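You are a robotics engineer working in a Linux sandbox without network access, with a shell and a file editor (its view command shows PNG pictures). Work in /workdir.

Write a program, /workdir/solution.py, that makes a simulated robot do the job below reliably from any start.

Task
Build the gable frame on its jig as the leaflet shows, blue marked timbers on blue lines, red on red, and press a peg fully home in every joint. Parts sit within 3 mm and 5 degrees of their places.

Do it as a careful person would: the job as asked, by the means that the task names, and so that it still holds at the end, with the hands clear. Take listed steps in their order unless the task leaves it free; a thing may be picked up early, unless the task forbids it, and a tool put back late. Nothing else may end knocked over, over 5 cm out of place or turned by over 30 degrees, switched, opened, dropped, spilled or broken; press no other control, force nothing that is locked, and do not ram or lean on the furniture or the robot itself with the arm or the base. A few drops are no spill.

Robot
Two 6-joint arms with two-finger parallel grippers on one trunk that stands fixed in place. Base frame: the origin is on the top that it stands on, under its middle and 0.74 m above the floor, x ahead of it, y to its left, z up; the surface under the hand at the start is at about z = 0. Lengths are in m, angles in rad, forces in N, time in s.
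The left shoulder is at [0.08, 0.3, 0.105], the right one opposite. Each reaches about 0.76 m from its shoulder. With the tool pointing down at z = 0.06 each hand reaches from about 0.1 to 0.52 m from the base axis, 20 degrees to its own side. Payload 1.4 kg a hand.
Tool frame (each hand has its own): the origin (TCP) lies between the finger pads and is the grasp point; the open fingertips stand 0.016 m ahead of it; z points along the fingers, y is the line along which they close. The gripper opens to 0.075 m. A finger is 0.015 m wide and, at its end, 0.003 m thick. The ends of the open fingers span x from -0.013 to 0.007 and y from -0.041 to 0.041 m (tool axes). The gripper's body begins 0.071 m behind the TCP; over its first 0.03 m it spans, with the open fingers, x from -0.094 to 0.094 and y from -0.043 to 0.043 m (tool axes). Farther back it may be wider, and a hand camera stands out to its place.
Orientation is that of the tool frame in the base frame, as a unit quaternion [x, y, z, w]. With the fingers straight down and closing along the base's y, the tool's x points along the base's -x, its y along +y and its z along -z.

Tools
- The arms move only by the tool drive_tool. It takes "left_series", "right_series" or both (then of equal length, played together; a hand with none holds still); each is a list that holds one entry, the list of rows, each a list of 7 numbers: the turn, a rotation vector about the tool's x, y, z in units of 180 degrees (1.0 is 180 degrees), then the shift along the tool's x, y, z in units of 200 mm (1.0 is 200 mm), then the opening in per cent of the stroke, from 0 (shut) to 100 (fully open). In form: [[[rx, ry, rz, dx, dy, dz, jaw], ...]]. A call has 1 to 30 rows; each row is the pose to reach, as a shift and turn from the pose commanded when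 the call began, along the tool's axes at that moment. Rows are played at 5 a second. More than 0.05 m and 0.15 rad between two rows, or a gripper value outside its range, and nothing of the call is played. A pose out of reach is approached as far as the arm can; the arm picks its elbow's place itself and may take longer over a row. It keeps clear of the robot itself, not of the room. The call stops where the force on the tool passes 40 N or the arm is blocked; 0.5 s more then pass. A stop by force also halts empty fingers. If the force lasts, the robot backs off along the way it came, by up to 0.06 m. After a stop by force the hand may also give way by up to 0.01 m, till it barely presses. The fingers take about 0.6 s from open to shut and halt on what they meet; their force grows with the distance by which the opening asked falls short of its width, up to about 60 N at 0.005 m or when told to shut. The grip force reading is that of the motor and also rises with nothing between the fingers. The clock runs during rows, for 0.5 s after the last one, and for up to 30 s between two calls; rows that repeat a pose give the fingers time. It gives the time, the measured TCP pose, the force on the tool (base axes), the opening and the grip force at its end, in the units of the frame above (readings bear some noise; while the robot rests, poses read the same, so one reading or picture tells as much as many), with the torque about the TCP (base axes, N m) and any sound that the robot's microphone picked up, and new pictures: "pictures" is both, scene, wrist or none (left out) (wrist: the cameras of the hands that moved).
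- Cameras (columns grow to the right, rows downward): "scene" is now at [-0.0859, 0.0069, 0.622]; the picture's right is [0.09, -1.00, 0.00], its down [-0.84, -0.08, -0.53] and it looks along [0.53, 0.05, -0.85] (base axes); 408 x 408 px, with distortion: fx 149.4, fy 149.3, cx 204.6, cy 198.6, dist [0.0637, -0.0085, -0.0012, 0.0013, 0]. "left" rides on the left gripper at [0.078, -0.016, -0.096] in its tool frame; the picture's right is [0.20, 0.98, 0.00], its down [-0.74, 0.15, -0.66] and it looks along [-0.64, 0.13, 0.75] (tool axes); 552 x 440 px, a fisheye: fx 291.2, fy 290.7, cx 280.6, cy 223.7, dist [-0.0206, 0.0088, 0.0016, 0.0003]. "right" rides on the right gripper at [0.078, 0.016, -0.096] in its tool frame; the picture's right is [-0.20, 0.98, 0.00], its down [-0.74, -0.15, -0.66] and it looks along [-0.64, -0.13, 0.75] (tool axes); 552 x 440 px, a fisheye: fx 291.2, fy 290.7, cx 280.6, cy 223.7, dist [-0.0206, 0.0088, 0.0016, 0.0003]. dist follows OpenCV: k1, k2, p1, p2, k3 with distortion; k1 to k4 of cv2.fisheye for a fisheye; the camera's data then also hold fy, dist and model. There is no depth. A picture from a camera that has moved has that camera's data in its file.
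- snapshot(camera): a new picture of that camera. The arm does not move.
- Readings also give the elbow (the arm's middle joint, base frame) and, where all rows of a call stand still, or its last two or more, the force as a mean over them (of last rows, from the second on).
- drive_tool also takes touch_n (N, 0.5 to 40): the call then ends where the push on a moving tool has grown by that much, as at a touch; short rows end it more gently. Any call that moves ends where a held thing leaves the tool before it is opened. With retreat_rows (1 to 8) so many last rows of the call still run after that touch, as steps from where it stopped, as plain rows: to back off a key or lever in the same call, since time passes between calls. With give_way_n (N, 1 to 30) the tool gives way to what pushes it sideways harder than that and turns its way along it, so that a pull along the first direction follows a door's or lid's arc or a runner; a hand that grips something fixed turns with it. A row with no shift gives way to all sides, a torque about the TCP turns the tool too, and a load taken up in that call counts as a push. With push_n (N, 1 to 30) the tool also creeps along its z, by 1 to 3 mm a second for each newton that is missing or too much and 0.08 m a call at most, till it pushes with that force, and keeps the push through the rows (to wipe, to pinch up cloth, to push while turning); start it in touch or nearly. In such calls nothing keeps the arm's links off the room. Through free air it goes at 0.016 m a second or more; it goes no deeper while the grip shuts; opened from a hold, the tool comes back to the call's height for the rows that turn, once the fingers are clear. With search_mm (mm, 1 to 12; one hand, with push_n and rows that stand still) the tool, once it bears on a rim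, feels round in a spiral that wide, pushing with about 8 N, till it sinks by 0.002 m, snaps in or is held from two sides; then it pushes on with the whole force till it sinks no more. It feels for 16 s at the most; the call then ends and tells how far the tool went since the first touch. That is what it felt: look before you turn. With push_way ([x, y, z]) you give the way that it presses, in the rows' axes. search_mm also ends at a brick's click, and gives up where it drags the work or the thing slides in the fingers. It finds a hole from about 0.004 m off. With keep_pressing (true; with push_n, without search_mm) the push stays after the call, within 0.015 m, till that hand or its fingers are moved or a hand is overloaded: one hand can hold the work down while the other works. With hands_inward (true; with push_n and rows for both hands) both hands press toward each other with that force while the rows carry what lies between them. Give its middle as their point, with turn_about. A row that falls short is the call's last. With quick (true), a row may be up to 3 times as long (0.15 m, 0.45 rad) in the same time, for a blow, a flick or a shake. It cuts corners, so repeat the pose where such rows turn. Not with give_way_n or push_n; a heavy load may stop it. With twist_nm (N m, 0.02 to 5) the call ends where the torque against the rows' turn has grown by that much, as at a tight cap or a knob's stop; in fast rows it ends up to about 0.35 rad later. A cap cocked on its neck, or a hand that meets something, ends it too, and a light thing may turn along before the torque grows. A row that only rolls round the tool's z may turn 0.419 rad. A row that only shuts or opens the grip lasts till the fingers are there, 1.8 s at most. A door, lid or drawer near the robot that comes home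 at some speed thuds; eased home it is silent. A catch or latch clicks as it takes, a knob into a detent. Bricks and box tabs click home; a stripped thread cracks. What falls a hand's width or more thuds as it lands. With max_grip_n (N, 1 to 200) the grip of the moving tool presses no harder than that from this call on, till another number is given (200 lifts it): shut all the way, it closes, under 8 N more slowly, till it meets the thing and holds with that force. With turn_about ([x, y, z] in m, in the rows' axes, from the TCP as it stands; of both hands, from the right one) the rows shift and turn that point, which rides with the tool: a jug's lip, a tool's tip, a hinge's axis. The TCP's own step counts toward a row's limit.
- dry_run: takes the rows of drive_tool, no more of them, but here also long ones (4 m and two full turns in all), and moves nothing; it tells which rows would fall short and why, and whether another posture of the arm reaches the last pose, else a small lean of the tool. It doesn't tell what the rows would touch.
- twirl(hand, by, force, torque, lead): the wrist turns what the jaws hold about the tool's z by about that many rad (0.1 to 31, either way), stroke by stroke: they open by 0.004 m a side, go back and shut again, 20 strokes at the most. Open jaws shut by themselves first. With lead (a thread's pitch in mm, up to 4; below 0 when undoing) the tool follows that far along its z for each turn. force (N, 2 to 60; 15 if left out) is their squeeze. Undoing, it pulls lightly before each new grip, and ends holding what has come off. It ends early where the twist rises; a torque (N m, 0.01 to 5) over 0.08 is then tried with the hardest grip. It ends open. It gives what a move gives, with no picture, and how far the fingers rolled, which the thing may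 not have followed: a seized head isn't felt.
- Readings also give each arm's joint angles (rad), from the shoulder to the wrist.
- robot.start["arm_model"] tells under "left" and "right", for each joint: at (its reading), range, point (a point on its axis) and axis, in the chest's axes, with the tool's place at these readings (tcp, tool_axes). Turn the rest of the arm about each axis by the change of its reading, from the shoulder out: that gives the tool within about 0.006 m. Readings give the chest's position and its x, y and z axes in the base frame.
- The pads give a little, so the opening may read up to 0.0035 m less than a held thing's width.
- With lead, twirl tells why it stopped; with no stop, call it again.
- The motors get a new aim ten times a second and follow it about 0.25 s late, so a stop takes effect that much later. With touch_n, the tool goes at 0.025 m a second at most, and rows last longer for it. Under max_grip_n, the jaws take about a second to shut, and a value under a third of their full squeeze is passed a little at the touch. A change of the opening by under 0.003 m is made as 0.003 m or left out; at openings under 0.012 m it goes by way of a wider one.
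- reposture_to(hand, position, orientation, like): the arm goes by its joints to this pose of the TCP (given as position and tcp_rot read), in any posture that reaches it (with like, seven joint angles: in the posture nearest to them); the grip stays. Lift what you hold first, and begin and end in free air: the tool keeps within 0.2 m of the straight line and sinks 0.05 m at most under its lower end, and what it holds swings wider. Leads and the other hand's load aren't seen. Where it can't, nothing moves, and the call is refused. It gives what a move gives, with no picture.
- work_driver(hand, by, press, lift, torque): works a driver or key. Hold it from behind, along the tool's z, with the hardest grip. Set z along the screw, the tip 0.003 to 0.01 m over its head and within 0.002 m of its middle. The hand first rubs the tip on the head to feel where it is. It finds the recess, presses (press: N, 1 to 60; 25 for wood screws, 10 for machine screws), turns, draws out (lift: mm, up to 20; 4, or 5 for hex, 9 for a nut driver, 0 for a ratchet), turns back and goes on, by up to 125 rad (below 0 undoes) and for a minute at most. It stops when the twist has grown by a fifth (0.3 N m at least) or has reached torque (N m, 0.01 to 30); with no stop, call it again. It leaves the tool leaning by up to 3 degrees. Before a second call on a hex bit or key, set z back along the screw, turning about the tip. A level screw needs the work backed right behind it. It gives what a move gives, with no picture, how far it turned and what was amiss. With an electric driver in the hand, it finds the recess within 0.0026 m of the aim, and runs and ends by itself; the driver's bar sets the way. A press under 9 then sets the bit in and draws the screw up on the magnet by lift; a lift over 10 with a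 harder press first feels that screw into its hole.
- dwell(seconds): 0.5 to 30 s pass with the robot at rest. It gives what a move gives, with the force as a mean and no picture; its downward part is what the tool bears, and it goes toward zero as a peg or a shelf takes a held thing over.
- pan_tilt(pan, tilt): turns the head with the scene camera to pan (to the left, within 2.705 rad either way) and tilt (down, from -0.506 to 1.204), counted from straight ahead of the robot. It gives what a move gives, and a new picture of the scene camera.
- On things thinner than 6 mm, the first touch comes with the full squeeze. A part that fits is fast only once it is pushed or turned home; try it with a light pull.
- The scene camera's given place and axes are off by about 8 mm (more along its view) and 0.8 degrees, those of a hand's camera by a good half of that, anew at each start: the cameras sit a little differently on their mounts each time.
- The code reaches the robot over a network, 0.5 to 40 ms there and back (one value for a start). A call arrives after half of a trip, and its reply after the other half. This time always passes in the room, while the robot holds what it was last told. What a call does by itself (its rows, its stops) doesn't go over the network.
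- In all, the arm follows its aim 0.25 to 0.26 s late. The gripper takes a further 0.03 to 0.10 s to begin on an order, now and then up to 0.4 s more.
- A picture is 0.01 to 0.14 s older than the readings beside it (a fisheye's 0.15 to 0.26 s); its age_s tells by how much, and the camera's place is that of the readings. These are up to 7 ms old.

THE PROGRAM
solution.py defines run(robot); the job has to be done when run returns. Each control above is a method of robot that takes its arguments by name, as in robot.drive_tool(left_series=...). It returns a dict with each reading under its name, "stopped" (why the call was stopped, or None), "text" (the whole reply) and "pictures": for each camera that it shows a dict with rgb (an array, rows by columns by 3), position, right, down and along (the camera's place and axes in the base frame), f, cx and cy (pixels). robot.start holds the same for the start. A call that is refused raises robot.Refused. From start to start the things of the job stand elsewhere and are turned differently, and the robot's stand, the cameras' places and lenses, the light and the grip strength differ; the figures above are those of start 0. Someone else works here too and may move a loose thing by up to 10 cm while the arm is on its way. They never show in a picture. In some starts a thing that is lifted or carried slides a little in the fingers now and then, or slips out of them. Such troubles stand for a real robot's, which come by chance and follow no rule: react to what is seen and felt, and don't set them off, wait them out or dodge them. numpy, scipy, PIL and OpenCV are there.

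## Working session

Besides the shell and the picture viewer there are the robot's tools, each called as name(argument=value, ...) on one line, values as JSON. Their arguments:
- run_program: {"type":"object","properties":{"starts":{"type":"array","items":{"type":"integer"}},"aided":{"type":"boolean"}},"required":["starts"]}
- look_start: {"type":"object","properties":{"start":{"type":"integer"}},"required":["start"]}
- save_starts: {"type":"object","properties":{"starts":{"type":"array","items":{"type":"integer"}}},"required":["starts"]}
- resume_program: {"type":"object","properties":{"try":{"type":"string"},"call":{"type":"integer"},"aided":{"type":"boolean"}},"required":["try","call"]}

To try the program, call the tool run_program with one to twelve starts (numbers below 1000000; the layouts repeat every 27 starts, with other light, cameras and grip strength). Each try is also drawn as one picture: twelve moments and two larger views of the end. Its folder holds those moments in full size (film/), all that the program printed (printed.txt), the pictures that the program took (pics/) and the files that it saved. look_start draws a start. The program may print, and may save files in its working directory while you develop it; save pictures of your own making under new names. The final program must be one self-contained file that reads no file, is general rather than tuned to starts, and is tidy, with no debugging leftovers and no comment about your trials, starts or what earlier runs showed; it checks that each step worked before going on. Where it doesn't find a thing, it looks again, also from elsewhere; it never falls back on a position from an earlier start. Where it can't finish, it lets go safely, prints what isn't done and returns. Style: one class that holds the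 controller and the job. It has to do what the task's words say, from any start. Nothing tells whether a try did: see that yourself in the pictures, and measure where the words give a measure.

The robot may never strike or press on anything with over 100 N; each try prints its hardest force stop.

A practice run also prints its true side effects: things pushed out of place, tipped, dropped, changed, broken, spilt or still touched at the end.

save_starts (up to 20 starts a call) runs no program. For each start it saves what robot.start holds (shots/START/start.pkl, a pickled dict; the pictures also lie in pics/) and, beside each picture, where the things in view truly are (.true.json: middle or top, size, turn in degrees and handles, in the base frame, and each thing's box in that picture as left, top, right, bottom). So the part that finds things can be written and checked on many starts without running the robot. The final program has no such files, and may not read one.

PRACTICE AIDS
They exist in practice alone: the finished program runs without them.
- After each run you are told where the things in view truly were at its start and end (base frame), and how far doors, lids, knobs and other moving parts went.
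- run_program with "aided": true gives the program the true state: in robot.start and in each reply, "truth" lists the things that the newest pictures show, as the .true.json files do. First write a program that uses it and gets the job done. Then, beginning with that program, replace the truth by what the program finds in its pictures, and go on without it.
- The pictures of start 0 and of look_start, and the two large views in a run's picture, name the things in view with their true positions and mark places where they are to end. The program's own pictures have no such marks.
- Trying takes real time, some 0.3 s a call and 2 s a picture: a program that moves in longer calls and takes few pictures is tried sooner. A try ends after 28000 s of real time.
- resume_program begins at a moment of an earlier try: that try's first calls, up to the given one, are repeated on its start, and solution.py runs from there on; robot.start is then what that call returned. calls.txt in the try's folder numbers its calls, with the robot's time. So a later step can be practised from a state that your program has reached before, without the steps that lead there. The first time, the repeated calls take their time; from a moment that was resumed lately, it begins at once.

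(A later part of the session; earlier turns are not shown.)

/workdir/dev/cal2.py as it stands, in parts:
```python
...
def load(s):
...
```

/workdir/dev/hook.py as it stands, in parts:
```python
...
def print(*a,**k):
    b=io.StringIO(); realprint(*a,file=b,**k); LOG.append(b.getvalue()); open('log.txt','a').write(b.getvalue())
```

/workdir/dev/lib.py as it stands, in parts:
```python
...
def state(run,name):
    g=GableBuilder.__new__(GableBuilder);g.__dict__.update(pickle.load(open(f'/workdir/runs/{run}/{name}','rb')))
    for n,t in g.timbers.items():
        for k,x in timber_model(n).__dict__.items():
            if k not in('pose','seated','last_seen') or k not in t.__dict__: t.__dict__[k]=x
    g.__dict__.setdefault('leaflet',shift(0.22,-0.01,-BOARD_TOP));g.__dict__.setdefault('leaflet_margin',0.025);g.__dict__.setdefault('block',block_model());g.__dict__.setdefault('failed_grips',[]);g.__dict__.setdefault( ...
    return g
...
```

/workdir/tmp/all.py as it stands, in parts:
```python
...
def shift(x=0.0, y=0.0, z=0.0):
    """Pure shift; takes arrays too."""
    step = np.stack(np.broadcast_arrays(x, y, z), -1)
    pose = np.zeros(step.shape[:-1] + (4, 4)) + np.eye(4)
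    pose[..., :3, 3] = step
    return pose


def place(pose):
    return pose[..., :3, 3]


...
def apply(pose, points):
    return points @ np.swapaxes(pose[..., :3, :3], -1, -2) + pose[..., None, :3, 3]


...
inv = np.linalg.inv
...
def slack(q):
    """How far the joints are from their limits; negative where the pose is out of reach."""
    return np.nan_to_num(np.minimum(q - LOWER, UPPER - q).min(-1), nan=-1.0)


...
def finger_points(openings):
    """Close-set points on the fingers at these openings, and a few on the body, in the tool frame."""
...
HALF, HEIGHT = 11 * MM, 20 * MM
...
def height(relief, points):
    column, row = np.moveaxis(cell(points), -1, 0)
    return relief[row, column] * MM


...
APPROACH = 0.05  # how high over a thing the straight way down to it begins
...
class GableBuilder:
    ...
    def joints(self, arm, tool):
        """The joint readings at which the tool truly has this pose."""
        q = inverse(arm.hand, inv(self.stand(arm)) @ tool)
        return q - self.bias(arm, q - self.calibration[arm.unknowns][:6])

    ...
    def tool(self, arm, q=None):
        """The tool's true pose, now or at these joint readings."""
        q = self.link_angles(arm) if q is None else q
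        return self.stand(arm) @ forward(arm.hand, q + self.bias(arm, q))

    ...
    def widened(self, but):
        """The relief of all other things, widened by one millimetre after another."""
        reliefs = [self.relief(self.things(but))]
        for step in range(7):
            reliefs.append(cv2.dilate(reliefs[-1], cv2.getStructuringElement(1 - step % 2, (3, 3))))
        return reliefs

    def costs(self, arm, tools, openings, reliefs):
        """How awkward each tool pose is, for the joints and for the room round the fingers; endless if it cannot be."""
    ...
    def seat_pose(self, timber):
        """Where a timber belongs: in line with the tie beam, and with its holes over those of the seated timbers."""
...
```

run_program(starts=[2,3,7,11,13,14], aided=true)

```text
start 2: the program ran to its end; ended at 515 s after 233 calls; force stops 0; side effects: none; picture: runs/033_start2/film.png
truly, at the start (base frame, m): tie beam middle [0.358, 0.317, 0.01], turned 1.0 degrees; collar beam middle [0.255, 0.578, 0.01], turned 79.0 degrees; blue marked post middle [0.123, 0.514, 0.01], turned 12.0 degrees; blue marked brace middle [0.235, -0.211, 0.01], turned 0.0 degrees; blue marked rafter middle [0.275, -0.17, 0.01], turned 0.0 degrees; red marked post middle [0.406, -0.214, 0.01], turned -4.0 degrees; red marked brace middle [0.476, 0.465, 0.01], turned 18.0 degrees; red marked rafter middle [0.239, 0.4, 0.01], turned -14.0 degrees; oak peg middle [0.456, -0.154, 0.007], turned 91.0 degrees; oak peg middle [-0.004, -0.198, 0.007], turned -41.0 degrees; oak peg middle [0.502, -0.373, 0.007], turned -125.0 degrees; oak peg middle [0.085, -0.066, 0.007], turned 155.0 degrees; oak peg middle [0.425, -0.373, 0.007], turned 2.0 degrees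; oak peg middle [0.504, -0.267, 0.007], turned -10.0 degrees; oak peg middle [0.355, -0.392, 0.007], turned 163.0 degrees; oak peg middle [0.233, -0.402, 0.007], turned -68.0 degrees
truly, at the end (base frame, m): tie beam middle [0.268, 0.08, 0.022], turned -90.0 degrees; collar beam middle [0.34, 0.081, 0.022], turned -90.0 degrees; blue marked post middle [0.206, 0.185, 0.022], turned 0.0 degrees; blue marked brace middle [0.235, 0.153, 0.022], turned -45.0 degrees; blue marked rafter middle [0.331, 0.168, 0.022], turned -45.0 degrees; red marked post middle [0.206, -0.025, 0.022], turned 0.0 degrees; red marked brace middle [0.235, 0.008, 0.022], turned 45.0 degrees; red marked rafter middle [0.33, -0.007, 0.022], turned 45.0 degrees; oak peg middle [0.456, -0.154, 0.007], turned 91.0 degrees; oak peg middle [-0.004, -0.198, 0.007], turned -41.0 degrees; oak peg middle [0.155, -0.387, 0.007], turned -5.0 degrees; oak peg middle [0.502, -0.373, 0.007], turned -125.0 degrees; oak peg middle [0.085, -0.066, 0.007], turned 155.0 degrees; oak peg middle [0.425, -0.373, 0.007], turned 2.0 degrees; oak peg middle [0.504, -0.267, 0.007], turned -10.0 degrees; oak peg middle [0.355, -0.392, 0.007], turned 163.0 degrees
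CRASH Traceback (most recent call last):
  File "solution.py", line 2033, in run
    try: g.build()
         ~
CRASH Traceback (most recent call last):
  File "solution.py", line 2033, in run
    try: g.build()
         ~~~~~~~^^
  File "solution.py", line 1954, in build
    self.persist(self.place_peg)
    ~~~~~~~~~~~~^^^^^^^^^^^^^^^^
  File "solution.py", line 1460, in persist
    return step(*arguments)
  File "solution.py", line 1931, in place_peg
    arm, turn = self.load_peg(plan)
                ~~~~~~~~~~~~~^^^^^^
  File "solution.py", line 1901, in load_peg
    if standing(plan.peg):
       ~~~~~~~~^^^^^^^^^^
  File "solution.py", line 373, in standing
    return peg.pose[2, 2] < -0.95
           ~~~~~~~~^^^^^^
TypeError: 'NoneType' object is not subscriptable

 8 0 233

start 3: the program ran to its end; ended at 1076 s after 458 calls; force stops 0; side effects: none; picture: runs/033_start3/film.png
truly, at the start (base frame, m): tie beam middle [0.345, 0.332, 0.01], turned -4.0 degrees; collar beam middle [0.248, 0.523, 0.01], turned 18.0 degrees; blue marked post middle [0.257, 0.433, 0.01], turned -2.0 degrees; blue marked brace middle [0.201, -0.225, 0.01], turned -4.0 degrees; blue marked rafter middle [0.337, -0.17, 0.01], turned -5.0 degrees; red marked post middle [0.415, -0.225, 0.01], turned 0.0 degrees; red marked brace middle [0.581, 0.41, 0.01], turned 0.0 degrees; red marked rafter middle [0.313, 0.386, 0.01], turned 2.0 degrees; oak peg middle [0.336, -0.397, 0.007], turned 64.0 degrees; oak peg middle [0.522, -0.224, 0.007], turned -114.0 degrees; oak peg middle [0.456, -0.409, 0.007], turned -143.0 degrees; oak peg middle [0.544, -0.174, 0.007], turned -171.0 degrees; oak peg middle [0.405, -0.256, 0.006], turned 30.0 degrees; oak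 peg middle [0.533, -0.053, 0.006], turned -20.0 degrees; oak peg middle [0.237, -0.426, 0.007], turned -132.0 degrees; oak peg middle [0.449, -0.287, 0.007], turned 134.0 degrees
truly, at the end (base frame, m): tie beam middle [0.318, 0.081, 0.022], turned -90.0 degrees; collar beam middle [0.248, 0.523, 0.01], turned 18.0 degrees; blue marked post middle [0.256, 0.185, 0.022], turned 1.0 degrees; blue marked brace middle [0.286, 0.153, 0.022], turned -44.0 degrees; blue marked rafter middle [0.404, -0.01, 0.033], turned -28.0 degrees; red marked post middle [0.255, -0.025, 0.022], turned 0.0 degrees; red marked brace middle [0.285, 0.008, 0.022], turned 45.0 degrees; red marked rafter middle [0.313, 0.386, 0.01], turned 2.0 degrees; oak peg middle [0.336, -0.397, 0.007], turned 64.0 degrees; oak peg middle [0.522, -0.224, 0.007], turned -114.0 degrees; oak peg middle [0.456, -0.409, 0.007], turned -143.0 degrees; oak peg middle [0.544, -0.174, 0.007], turned -171.0 degrees; oak peg middle [0.405, -0.256, 0.006], turned 30.0 degrees; oak peg middle [0.536, -0.053, 0.006], turned -10.0 degrees; oak peg middle [0.237, -0.426, 0.007], turned -132.0 degrees; oak peg middle [0.449, -0.287, 0.007], turned 134.0 degrees
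TROUBLE the red brace has slid in the fingers 178
TROUBLE the left arm stopped short (stopped in row 8 (left hand): the held thing left the tool; the commanded
TROUBLE the blue rafter is not to be seen 273
TROUBLE the blue rafter is not to be seen 334
TROUBLE the left arm finds no free way 370
TROUBLE the blue rafter has moved 378
TROUBLE the left arm finds no free way 385
TROUBLE the left arm finds no free way 393
TROUBLE the blue rafter is not to be seen 455
Stopped: the blue rafter is not to be seen.
 5 0 458

start 7: the program ran to its end; ended at 1387 s after 577 calls; force stops 0; side effects: none; picture: runs/033_start7/film.png
truly, at the start (base frame, m): tie beam middle [0.388, 0.344, 0.01], turned -1.0 degrees; collar beam middle [0.289, 0.502, 0.01], turned -2.0 degrees; blue marked post middle [0.375, 0.584, 0.01], turned -18.0 degrees; blue marked brace middle [0.285, -0.225, 0.01], turned 0.0 degrees; blue marked rafter middle [0.308, -0.18, 0.01], turned -3.0 degrees; red marked post middle [0.578, -0.252, 0.01], turned 25.0 degrees; red marked brace middle [0.471, 0.442, 0.01], turned -1.0 degrees; red marked rafter middle [0.385, 0.388, 0.01], turned 1.0 degrees; oak peg middle [0.12, -0.141, 0.007], turned 103.0 degrees; oak peg middle [0.3, -0.264, 0.007], turned -19.0 degrees; oak peg middle [0.446, -0.404, 0.007], turned -148.0 degrees; oak peg middle [0.415, -0.132, 0.012], turned -70.0 degrees; oak peg middle [0.347, -0.135, 0.012], turned -99.0 degrees; oak peg middle [0.492, -0.143, 0.006], turned -99.0 degrees; oak peg middle [0.563, -0.146, 0.006], turned 126.0 degrees; oak peg middle [0.474, -0.214, 0.007], turned -54.0 degrees
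truly, at the end (base frame, m): tie beam middle [0.369, 0.08, 0.022], turned -90.0 degrees; collar beam middle [0.289, 0.502, 0.01], turned -2.0 degrees; blue marked post middle [0.306, 0.185, 0.022], turned 0.0 degrees; blue marked brace middle [0.285, -0.225, 0.01], turned 0.0 degrees; blue marked rafter middle [0.308, -0.18, 0.01], turned -3.0 degrees; red marked post middle [0.306, -0.029, 0.027], turned -1.0 degrees; red marked brace middle [0.471, 0.442, 0.01], turned -1.0 degrees; red marked rafter middle [0.385, 0.388, 0.01], turned 1.0 degrees; oak peg middle [0.12, -0.141, 0.007], turned 103.0 degrees; oak peg middle [0.3, -0.264, 0.007], turned -19.0 degrees; oak peg middle [0.446, -0.404, 0.007], turned -148.0 degrees; oak peg middle [0.168, -0.418, 0.007], turned -169.0 degrees; oak peg middle [0.415, -0.132, 0.012], turned -70.0 degrees; oak peg middle [0.347, -0.135, 0.012], turned -99.0 degrees; oak peg middle [0.492, -0.143, 0.006], turned -99.0 degrees; oak peg middle [0.563, -0.146, 0.006], turned 126.0 degrees
TROUBLE the red post has slid in the fingers 134
TROUBLE the red post is not to be seen 200
TROUBLE the red post is not to be seen 262
TROUBLE the red post is not to be seen 324
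TROUBLE the red post is not to be seen 387
TROUBLE the red post is not to be seen 449
TROUBLE the red post is not to be seen 512
TROUBLE the red post is not to be seen 574
Stopped: the red post is not to be seen.
 2 0 577

start 11: the program ran to its end; ended at 641 s after 294 calls; force stops 0; side effects: none; picture: runs/033_start11/film.png
truly, at the start (base frame, m): tie beam middle [0.388, 0.264, 0.01], turned -1.0 degrees; collar beam middle [0.38, 0.504, 0.01], turned 150.0 degrees; blue marked post middle [0.192, 0.336, 0.01], turned 15.0 degrees; blue marked brace middle [0.293, -0.278, 0.01], turned 3.0 degrees; blue marked rafter middle [0.374, -0.232, 0.01], turned 2.0 degrees; red marked post middle [0.483, -0.281, 0.01], turned -5.0 degrees; red marked brace middle [0.556, 0.383, 0.01], turned -10.0 degrees; red marked rafter middle [0.458, 0.324, 0.01], turned -1.0 degrees; oak peg middle [0.168, -0.107, 0.007], turned 104.0 degrees; oak peg middle [0.17, -0.253, 0.007], turned 111.0 degrees; oak peg middle [0.207, -0.425, 0.007], turned -65.0 degrees; oak peg middle [0.669, -0.238, 0.007], turned -76.0 degrees; oak peg middle [0.269, -0.443, 0.007], turned 22.0 degrees; oak peg middle [0.622, -0.254, 0.007], turned 149.0 degrees; oak peg middle [0.165, -0.345, 0.007], turned 100.0 degrees; oak peg middle [0.551, -0.186, 0.007], turned -18.0 degrees
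truly, at the end (base frame, m): tie beam middle [0.369, 0.03, 0.022], turned -90.0 degrees; collar beam middle [0.441, 0.03, 0.022], turned -90.0 degrees; blue marked post middle [0.307, 0.136, 0.022], turned 0.0 degrees; blue marked brace middle [0.337, 0.103, 0.022], turned -45.0 degrees; blue marked rafter middle [0.432, 0.118, 0.022], turned -45.0 degrees; red marked post middle [0.306, -0.075, 0.022], turned 0.0 degrees; red marked brace middle [0.336, -0.042, 0.022], turned 45.0 degrees; red marked rafter middle [0.431, -0.058, 0.022], turned 45.0 degrees; oak peg middle [0.168, -0.107, 0.007], turned 104.0 degrees; oak peg middle [0.17, -0.253, 0.007], turned 111.0 degrees; oak peg middle [0.207, -0.425, 0.007], turned -65.0 degrees; oak peg middle [0.669, -0.238, 0.007], turned -76.0 degrees; oak peg middle [0.269, -0.443, 0.007], turned 22.0 degrees; oak peg middle [0.622, -0.254, 0.007], turned 149.0 degrees; oak peg middle [0.165, -0.345, 0.007], turned 100.0 degrees; oak peg middle [0.551, -0.186, 0.007], turned -18.0 degrees
TROUBLE the red post has moved 127
CRASH Traceback (most recent call last):
  File "solution.py", line 2033, in run
    try: g.build()
         ~
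CRASH Traceback (most recent call last):
  File "solution.py", line 2033, in run
    try: g.build()
         ~~~~~~~^^
  File "solution.py", line 1954, in build
    self.persist(self.place_peg)
    ~~~~~~~~~~~~^^^^^^^^^^^^^^^^
  File "solution.py", line 1460, in persist
    return step(*arguments)
  File "solution.py", line 1931, in place_peg
    arm, turn = self.load_peg(plan)
                ~~~~~~~~~~~~~^^^^^^
  File "solution.py", line 1901, in load_peg
    if standing(plan.peg):
       ~~~~~~~~^^^^^^^^^^
  File "solution.py", line 373, in standing
    return peg.pose[2, 2] < -0.95
           ~~~~~~~~^^^^^^
TypeError: 'NoneType' object is not subscriptable

 8 0 294

start 13: the program ran to its end; ended at 687 s after 294 calls; force stops 0; side effects: none; picture: runs/033_start13/film.png
truly, at the start (base frame, m): tie beam middle [0.467, 0.337, 0.01], turned 2.0 degrees; collar beam middle [0.415, 0.569, 0.01], turned 179.0 degrees; blue marked post middle [0.271, 0.48, 0.01], turned -159.0 degrees; blue marked brace middle [0.285, -0.225, 0.01], turned 0.0 degrees; blue marked rafter middle [0.342, -0.183, 0.01], turned -1.0 degrees; red marked post middle [0.674, -0.213, 0.01], turned -163.0 degrees; red marked brace middle [0.595, 0.484, 0.01], turned 130.0 degrees; red marked rafter middle [0.346, 0.387, 0.01], turned -1.0 degrees; oak peg middle [0.562, -0.197, 0.007], turned -124.0 degrees; oak peg middle [0.484, -0.133, 0.012], turned -85.0 degrees; oak peg middle [0.553, -0.276, 0.007], turned -163.0 degrees; oak peg middle [0.23, -0.286, 0.007], turned -49.0 degrees; oak peg middle [0.548, -0.347, 0.007], turned -40.0 degrees; oak peg middle [0.335, -0.401, 0.007], turned 19.0 degrees; oak peg middle [0.361, -0.131, 0.006], turned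 -84.0 degrees; oak peg middle [0.463, -0.422, 0.007], turned 24.0 degrees
truly, at the end (base frame, m): tie beam middle [0.369, 0.08, 0.022], turned -90.0 degrees; collar beam middle [0.441, 0.08, 0.022], turned -90.0 degrees; blue marked post middle [0.307, 0.185, 0.022], turned 0.0 degrees; blue marked brace middle [0.336, 0.152, 0.022], turned -45.0 degrees; blue marked rafter middle [0.431, 0.168, 0.022], turned -45.0 degrees; red marked post middle [0.307, -0.025, 0.022], turned 0.0 degrees; red marked brace middle [0.336, 0.007, 0.022], turned 45.0 degrees; red marked rafter middle [0.432, -0.007, 0.022], turned 45.0 degrees; oak peg middle [0.562, -0.197, 0.007], turned -124.0 degrees; oak peg middle [0.163, -0.326, 0.007], turned 7.0 degrees; oak peg middle [0.484, -0.133, 0.012], turned -85.0 degrees; oak peg middle [0.553, -0.276, 0.007], turned -163.0 degrees; oak peg middle [0.23, -0.286, 0.007], turned -49.0 degrees; oak peg middle [0.548, -0.347, 0.007], turned -40.0 degrees; oak peg middle [0.335, -0.401, 0.007], turned 19.0 degrees; oak peg middle [0.361, -0.131, 0.006], turned -84.0 degrees
TROUBLE the blue brace has moved 165
CRASH Traceback (most recent call last):
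  File "solution.py", line 2033, in run
    try: g.build()
         ~
CRASH Traceback (most recent call last):
  File "solution.py", line 2033, in run
    try: g.build()
         ~~~~~~~^^
  File "solution.py", line 1954, in build
    self.persist(self.place_peg)
    ~~~~~~~~~~~~^^^^^^^^^^^^^^^^
  File "solution.py", line 1460, in persist
    return step(*arguments)
  File "solution.py", line 1931, in place_peg
    arm, turn = self.load_peg(plan)
                ~~~~~~~~~~~~~^^^^^^
  File "solution.py", line 1901, in load_peg
    if standing(plan.peg):
       ~~~~~~~~^^^^^^^^^^
  File "solution.py", line 373, in standing
    return peg.pose[2, 2] < -0.95
           ~~~~~~~~^^^^^^
TypeError: 'NoneType' object is not subscriptable

 8 0 294

start 14: the program ran to its end; ended at 565 s after 251 calls; force stops 0; side effects: none; picture: runs/033_start14/film.png
truly, at the start (base frame, m): tie beam middle [0.41, 0.323, 0.01], turned 0.0 degrees; collar beam middle [0.176, 0.472, 0.01], turned 179.0 degrees; blue marked post middle [0.295, 0.593, 0.01], turned -50.0 degrees; blue marked brace middle [0.285, -0.225, 0.01], turned 0.0 degrees; blue marked rafter middle [0.334, -0.181, 0.01], turned 2.0 degrees; red marked post middle [0.583, -0.192, 0.01], turned 12.0 degrees; red marked brace middle [0.554, 0.482, 0.01], turned -109.0 degrees; red marked rafter middle [0.31, 0.396, 0.01], turned 12.0 degrees; oak peg middle [0.211, -0.368, 0.007], turned 54.0 degrees; oak peg middle [0.564, -0.275, 0.007], turned 128.0 degrees; oak peg middle [0.586, -0.331, 0.007], turned 14.0 degrees; oak peg middle [0.367, -0.364, 0.006], turned -101.0 degrees; oak peg middle [0.567, -0.066, 0.006], turned -17.0 degrees; oak peg middle [0.466, -0.328, 0.025], turned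 54.0 degrees; oak peg middle [0.272, -0.394, 0.007], turned -101.0 degrees; oak peg middle [0.515, -0.305, 0.007], turned 80.0 degrees
truly, at the end (base frame, m): tie beam middle [0.369, 0.08, 0.022], turned -90.0 degrees; collar beam middle [0.44, 0.08, 0.022], turned -90.0 degrees; blue marked post middle [0.306, 0.185, 0.022], turned 0.0 degrees; blue marked brace middle [0.336, 0.153, 0.022], turned -45.0 degrees; blue marked rafter middle [0.431, 0.168, 0.022], turned -45.0 degrees; red marked post middle [0.307, -0.025, 0.022], turned 0.0 degrees; red marked brace middle [0.337, 0.008, 0.022], turned 46.0 degrees; red marked rafter middle [0.431, -0.007, 0.022], turned 45.0 degrees; oak peg middle [0.211, -0.368, 0.007], turned 54.0 degrees; oak peg middle [0.564, -0.275, 0.007], turned 128.0 degrees; oak peg middle [0.586, -0.331, 0.007], turned 14.0 degrees; oak peg middle [0.367, -0.364, 0.006], turned -101.0 degrees; oak peg middle [0.567, -0.066, 0.006], turned -17.0 degrees; oak peg middle [0.464, -0.368, 0.006], turned 107.0 degrees; oak peg middle [0.272, -0.394, 0.007], turned -101.0 degrees; oak peg middle [0.515, -0.305, 0.007], turned 80.0 degrees
TROUBLE the blue rafter has moved 183
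CRASH Traceback (most recent call last):
  File "solution.py", line 2033, in run
    try: g.build()
         ~
CRASH Traceback (most recent call last):
  File "solution.py", line 2033, in run
    try: g.build()
         ~~~~~~~^^
  File "solution.py", line 1954, in build
    self.persist(self.place_peg)
    ~~~~~~~~~~~~^^^^^^^^^^^^^^^^
  File "solution.py", line 1460, in persist
    return step(*arguments)
  File "solution.py", line 1931, in place_peg
    arm, turn = self.load_peg(plan)
                ~~~~~~~~~~~~~^^^^^^
  File "solution.py", line 1901, in load_peg
    if standing(plan.peg):
       ~~~~~~~~^^^^^^^^^^
  File "solution.py", line 373, in standing
    return peg.pose[2, 2] < -0.95
           ~~~~~~~~^^^^^^
TypeError: 'NoneType' object is not subscriptable

 8 0 251
```

```bash
cd /workdir && grep -v '^     [0-9]' runs/033_start7/log.txt | cut -c1-220 | head -30; echo; sed -n '/^red post/,/TROUBLE/p' runs/033_start7/log.txt | head -20; echo ======; grep -v '^     [0-9]' runs/033_start3/log.txt | cut -c1-260 | sed -n '1,60p'
```

```text
leaflet 58.957817 [ 0.219  0.006 -0.012]
saved survey.pkl at call 85 clock 189.0 cpu 87
tie beam left False [ 3.38  -0.     1.717] [-0.149  0.    -0.989] 85
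  seated {}
saved t0.pkl at call 104 clock 250.6 cpu 89
blue post left False [20.094  0.     2.059] [ 0.296  0.    -0.955] 104
  seated {9: 1.4}
saved t1.pkl at call 124 clock 286.1 cpu 92
red post right False [-37.906   0.      2.059] [ 0.296  0.    -0.955] 124
TROUBLE the red post has slid in the fingers 134
saved trouble134.pkl at call 134 clock 304.9 cpu 93
TROUBLE the red post is not to be seen 200
saved trouble200.pkl at call 200 clock 460.9 cpu 114
TROUBLE the red post is not to be seen 262
saved trouble262.pkl at call 262 clock 613.8 cpu 135
TROUBLE the red post is not to be seen 324
saved trouble324.pkl at call 324 clock 764.5 cpu 157
TROUBLE the red post is not to be seen 387
saved trouble387.pkl at call 387 clock 915.9 cpu 180
TROUBLE the red post is not to be seen 449
saved trouble449.pkl at call 449 clock 1064.8 cpu 205
TROUBLE the red post is not to be seen 512
saved trouble512.pkl at call 512 clock 1227.4 cpu 230
TROUBLE the red post is not to be seen 574
saved trouble574.pkl at call 574 clock 1379.1 cpu 254
Stopped: the red post is not to be seen.
Not done: the red post is not in its seat; the blue brace is not in its seat; the red brace is not in its seat; the blue rafter is not in its seat; the red rafter is not in its seat; the collar beam is not in its seat; n

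red post right False [-37.906   0.      2.059] [ 0.296  0.    -0.955] 124
     134 [[2.0, -2.1, 54.9], [1.9, -2.2, 55.0]]
TROUBLE the red post has slid in the fingers 134
======
leaflet 93.991646 [ 0.225  0.    -0.012]
saved survey.pkl at call 89 clock 197.9 cpu 81
tie beam left False [ 3.38  -0.     1.717] [-0.149  0.    -0.989] 89
  seated {}
saved t0.pkl at call 107 clock 262.5 cpu 84
blue post left False [22.398  0.     1.717] [ 0.149  0.    -0.989] 107
  seated {9: 0.1}
saved t1.pkl at call 123 clock 291.6 cpu 86
red post right False [22.398  0.     1.717] [ 0.149  0.    -0.989] 123
  seated {8: 0.1, 9: 0.5}
saved t2.pkl at call 146 clock 329.4 cpu 89
blue brace right False [-1.394  0.     6.581] [-0.296  0.    -0.955] 146
    wiggle
  seated {5: 0.8, 7: 0.2, 8: 0.3, 9: 1.3}
saved t3.pkl at call 169 clock 373.2 cpu 92
red brace left False [-7.86   0.     4.972] [ 0.435  0.    -0.9  ] 169
TROUBLE the red brace has slid in the fingers 178
saved trouble178.pkl at call 178 clock 394.5 cpu 93
red brace left False [-3.38   0.     6.671] [ 0.149  0.    -0.989] 186
    wiggle
  seated {4: 1.5, 5: 0.9, 6: 0.2, 7: 0.2, 8: 1.6, 9: 1.6}
saved t4.pkl at call 205 clock 448.3 cpu 97
blue rafter left False [-22.527   1.439   3.371] [ 0.435 -0.108 -0.894] 205
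   ! 212 drive_tool stopped in row 8 (left hand): the held thing left the tool; the commanded pose is now the measured one []
TROUBLE the left arm stopped short (stopped in row 8 (left hand): the held thing left the tool; the commanded pose is now the measured one) 212
saved trouble212.pkl at call 212 clock 462.4 cpu 98
TROUBLE the blue rafter is not to be seen 273
saved trouble273.pkl at call 273 clock 610.7 cpu 123
TROUBLE the blue rafter is not to be seen 334
saved trouble334.pkl at call 334 clock 773.1 cpu 149
TROUBLE the left arm finds no free way 370
saved trouble370.pkl at call 370 clock 859.8 cpu 162
blue rafter left True [30.608  0.     2.887] [ 0.435 -0.    -0.9  ] 376
TROUBLE the blue rafter has moved 378
saved trouble378.pkl at call 378 clock 879.7 cpu 166
TROUBLE the left arm finds no free way 385
saved trouble385.pkl at call 385 clock 892.0 cpu 167
TROUBLE the left arm finds no free way 393
saved trouble393.pkl at call 393 clock 907.9 cpu 169
TROUBLE the blue rafter is not to be seen 455
saved trouble455.pkl at call 455 clock 1069.1 cpu 196
Stopped: the blue rafter is not to be seen.
Not done: the blue rafter is not in its seat; the red rafter is not in its seat; the collar beam is not in its seat; no peg is home in the joint of tie beam and red rafter; no peg is home in the joint of tie beam and blue rafter; no peg is home in the joint of
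```

View /workdir/runs/033_start3/film.png

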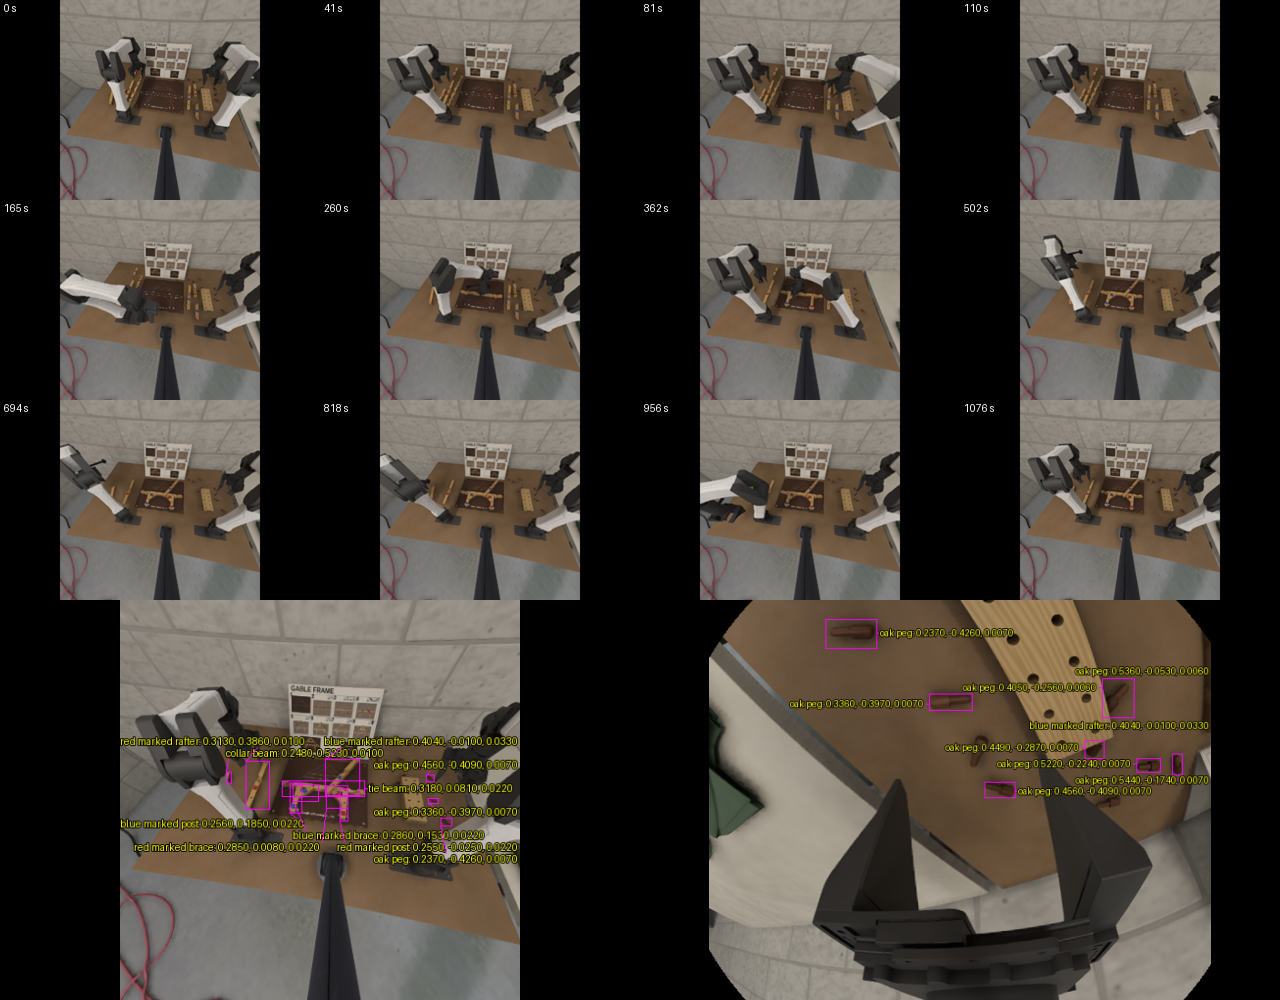

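```bash
cd /workdir && cat tmp/t24.py; cat > tmp/t53.py <<'E'
exec(open('/workdir/dev/lib.py').read())
g=state('033_start7','trouble134.pkl');arm=g.right;t=arm.held;tool=g.seat_pose(t)@inv(arm.grip)
print('grip',inv(arm.grip)[:3],'\nq',g.joints(arm,tool),slack(g.joints(arm,tool)),slack(g.joints(arm,shift(z=APPROACH)@tool)))
R=g.widened(t);P=apply(tool,finger_points([2*HALF]));print((P[:,2]-height(R[0],P)).min(),(P[:,2]-height(R[1],P)).min(), place(inv(g.jig)@shift(*P[(P[:,2]-height(R[1],P)).argmin()])))
print(g.costs(arm,tool[None],[2*HALF],R))
g=state('033_start3','trouble178.pkl');arm=g.left;t=arm.held;tool=g.seat_pose(t)@inv(arm.grip)
print('grip',inv(arm.grip)[:3],'\nq',g.joints(arm,tool),slack(g.joints(arm,tool)),slack(g.joints(arm,shift(z=APPROACH)@tool)))
R=g.widened(t);P=apply(tool,finger_points([2*HALF]));print((P[:,2]-height(R[0],P)).min(),(P[:,2]-height(R[1],P)).min(), place(inv(g.jig)@shift(*P[(P[:,2]-height(R[1],P)).argmin()])))
E
python3 tmp/t53.py; sed -n 134,142p runs/033_start7/calls.txt | cut -c1-150; ls runs/033_start7/v | tr '\n' ' ' | cut -c400-700
```

```text
exec(open('/workdir/dev/lib.py').read())
ims=[]
for spec in sys.argv[1:]:
    run,name,ns=spec.split(':');g=state(run,name+'.pkl')
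    for n in map(int,ns.split(',')):
      for v in views(run,g,None,n,n):
        sets=[(apply(t.pose,t.edges[:,:3]),(0,255,0)) for t in g.timbers.values() if t.pose is not None and not t.seated]
        sets+=[(silhouette(v,p.pose),(0,255,255)) for p in g.pegs]
        if v.held in g.timbers: sets.append((apply(g.view_tool(v)@v.grip,g.timbers[v.held].edges[:,:3]),(255,0,255)))
        if v.held=='peg': sets.append((silhouette(v,g.view_tool(v)@v.grip),(255,0,255)))
        im=overlay(v,sets,1);cv2.putText(im,f'{run[9:]}:{v.n}',(5,20),0,.7,(255,255,0),2);ims.append(im)
tile(ims,3)
grip [[-0.96  -0.003  0.282 -0.04 ]
 [-0.002  1.     0.001  0.   ]
 [-0.282 -0.    -0.96  -0.005]] 
q [ 0.897  0.308  1.841  0.875 -0.206  0.881] 0.6612950917761811 0.470701795580984
-0.0017317654846569011 -0.0017317654846569011 [-0.103 -0.091 -0.002]
[inf]
grip [[-0.904  0.     0.428 -0.008]
 [ 0.     1.     0.    -0.   ]
 [-0.428  0.    -0.904  0.004]] 
q [-1.036  0.472  1.574  1.182  0.449 -1.828] 0.2314170680836909 0.16715955821482598
-0.0020165605800784997 -0.0020165605800784997 [-0.029 -0.094  0.018]
134 304.9 s drive_tool
135 307.1 s drive_tool
136 308.4 s drive_tool
137 310.1 s drive_tool
138 311.2 s drive_tool
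139 312.8 s drive_tool
140 314.9 s drive_tool
141 318.4 s drive_tool
142 319.3 s drive_tool
5.pkl 0096.pkl 0097.pkl 0098.pkl 0100.pkl 0101.pkl 0104.pkl 0106.pkl 0107.pkl 0112.pkl 0113.pkl 0114.pkl 0115.pkl 0116.pkl 0118.pkl 0119.pkl 0120.pkl 0121.pkl 0124.pkl 0127.pkl 0128.pkl 0134.pkl 0142.pkl 0144.pkl 0146.pkl 0148.pkl 0150.pkl 0152.pkl 0154.pkl 0156.pkl 0158.pkl 0160.pkl 0162.pkl 0164.pk
```

```bash
cd /workdir && python3 - <<'E'
import pickle,numpy as np,glob
np.set_printoptions(precision=4,suppress=True)
for run,ns,name in (('033_start7',(127,128,134,142),'red marked post'),('033_start3',(172,173,178,208,209,215,217),None)):
  for f in sorted(glob.glob(f'runs/{run}/v/*.pkl')):
    n=int(f[-8:-4])
    if ns[0]<=n<=ns[-1]:
        d=pickle.load(open(f,'rb'));nm=name or ('red marked brace' if n<200 else 'blue marked rafter')
        print(run,n,d['who'][-3:],d['held'],[ (t['centre'],t['yaw'],t['tilt']) for t in d['truth'] if t['name']==nm] if isinstance(d['truth'],list) else type(d['truth']), round(d['width'],4))
E
python3 tmp/t24.py 033_start7:trouble134:127,128,134 033_start3:trouble212:215,217,219
```

```text
033_start7 127 ['travel', 'look', 'drive'] None [([0.578, -0.252, 0.01], 25.0, 0)] 0.0601
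033_start7 128 ['move', 'follow', 'drive'] None [([0.578, -0.252, 0.01], 25.0, 0)] 0.0338
033_start7 134 ['travel', 'look', 'drive'] red post [([0.309, -0.027, 0.077], 0.0, 0)] 0.0212
033_start7 142 ['travel', 'look', 'drive'] None [([0.306, -0.029, 0.027], -1.0, 31)] 0.0749
033_start3 172 ['travel', 'look', 'drive'] None [([0.581, 0.41, 0.01], 0.0, 0)] 0.0601
033_start3 173 ['move', 'follow', 'drive'] None [([0.581, 0.41, 0.01], 0.0, 0)] 0.0341
033_start3 178 ['travel', 'look', 'drive'] red brace [([0.288, 0.009, 0.071], 45.0, 0)] 0.0211
033_start3 182 ['travel', 'look', 'drive'] red brace [([0.257, 0.071, 0.071], -67.0, 1)] 0.0211
033_start3 188 ['travel', 'look', 'drive'] None [([0.26, 0.069, 0.022], -68.0, 0)] 0.0601
033_start3 189 ['move', 'follow', 'drive'] None [([0.26, 0.069, 0.022], -68.0, 0)] 0.0341
033_start3 194 ['travel', 'look', 'drive'] red brace [([0.286, 0.008, 0.072], 45.0, 0)] 0.0211
033_start3 195 ['move', 'follow', 'drive'] red brace [([0.287, 0.009, 0.045], 45.0, 0)] 0.0211
033_start3 196 ['move', 'follow', 'drive'] red brace [([0.286, 0.009, 0.034], 45.0, 0)] 0.0211
033_start3 197 ['move', 'follow', 'drive'] red brace [([0.286, 0.009, 0.032], 45.0, 0)] 0.0211
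033_start3 198 ['seat_timber', 'wiggle', 'drive'] red brace [([0.286, 0.009, 0.023], 45.0, 0)] 0.0211
033_start3 200 ['move', 'follow', 'drive'] red brace [([0.337, -0.17, 0.01], -5.0, 0)] 0.0211
033_start3 201 ['move', 'follow', 'drive'] red brace [([0.337, -0.17, 0.01], -5.0, 0)] 0.0211
033_start3 202 ['move', 'follow', 'drive'] red brace [([0.337, -0.17, 0.01], -5.0, 0)] 0.0211
033_start3 205 ['move', 'follow', 'drive'] None [([0.337, -0.17, 0.01], -5.0, 0)] 0.027
033_start3 207 ['travel', 'look', 'drive'] None [([0.337, -0.17, 0.01], -5.0, 0)] 0.0601
033_start3 208 ['move', 'follow', 'drive'] None [([0.337, -0.17, 0.01], -5.0, 0)] 0.0341
033_start3 217 ['travel', 'look', 'drive'] None [([0.404, -0.01, 0.033], -28.0, 7)] 0.075
```

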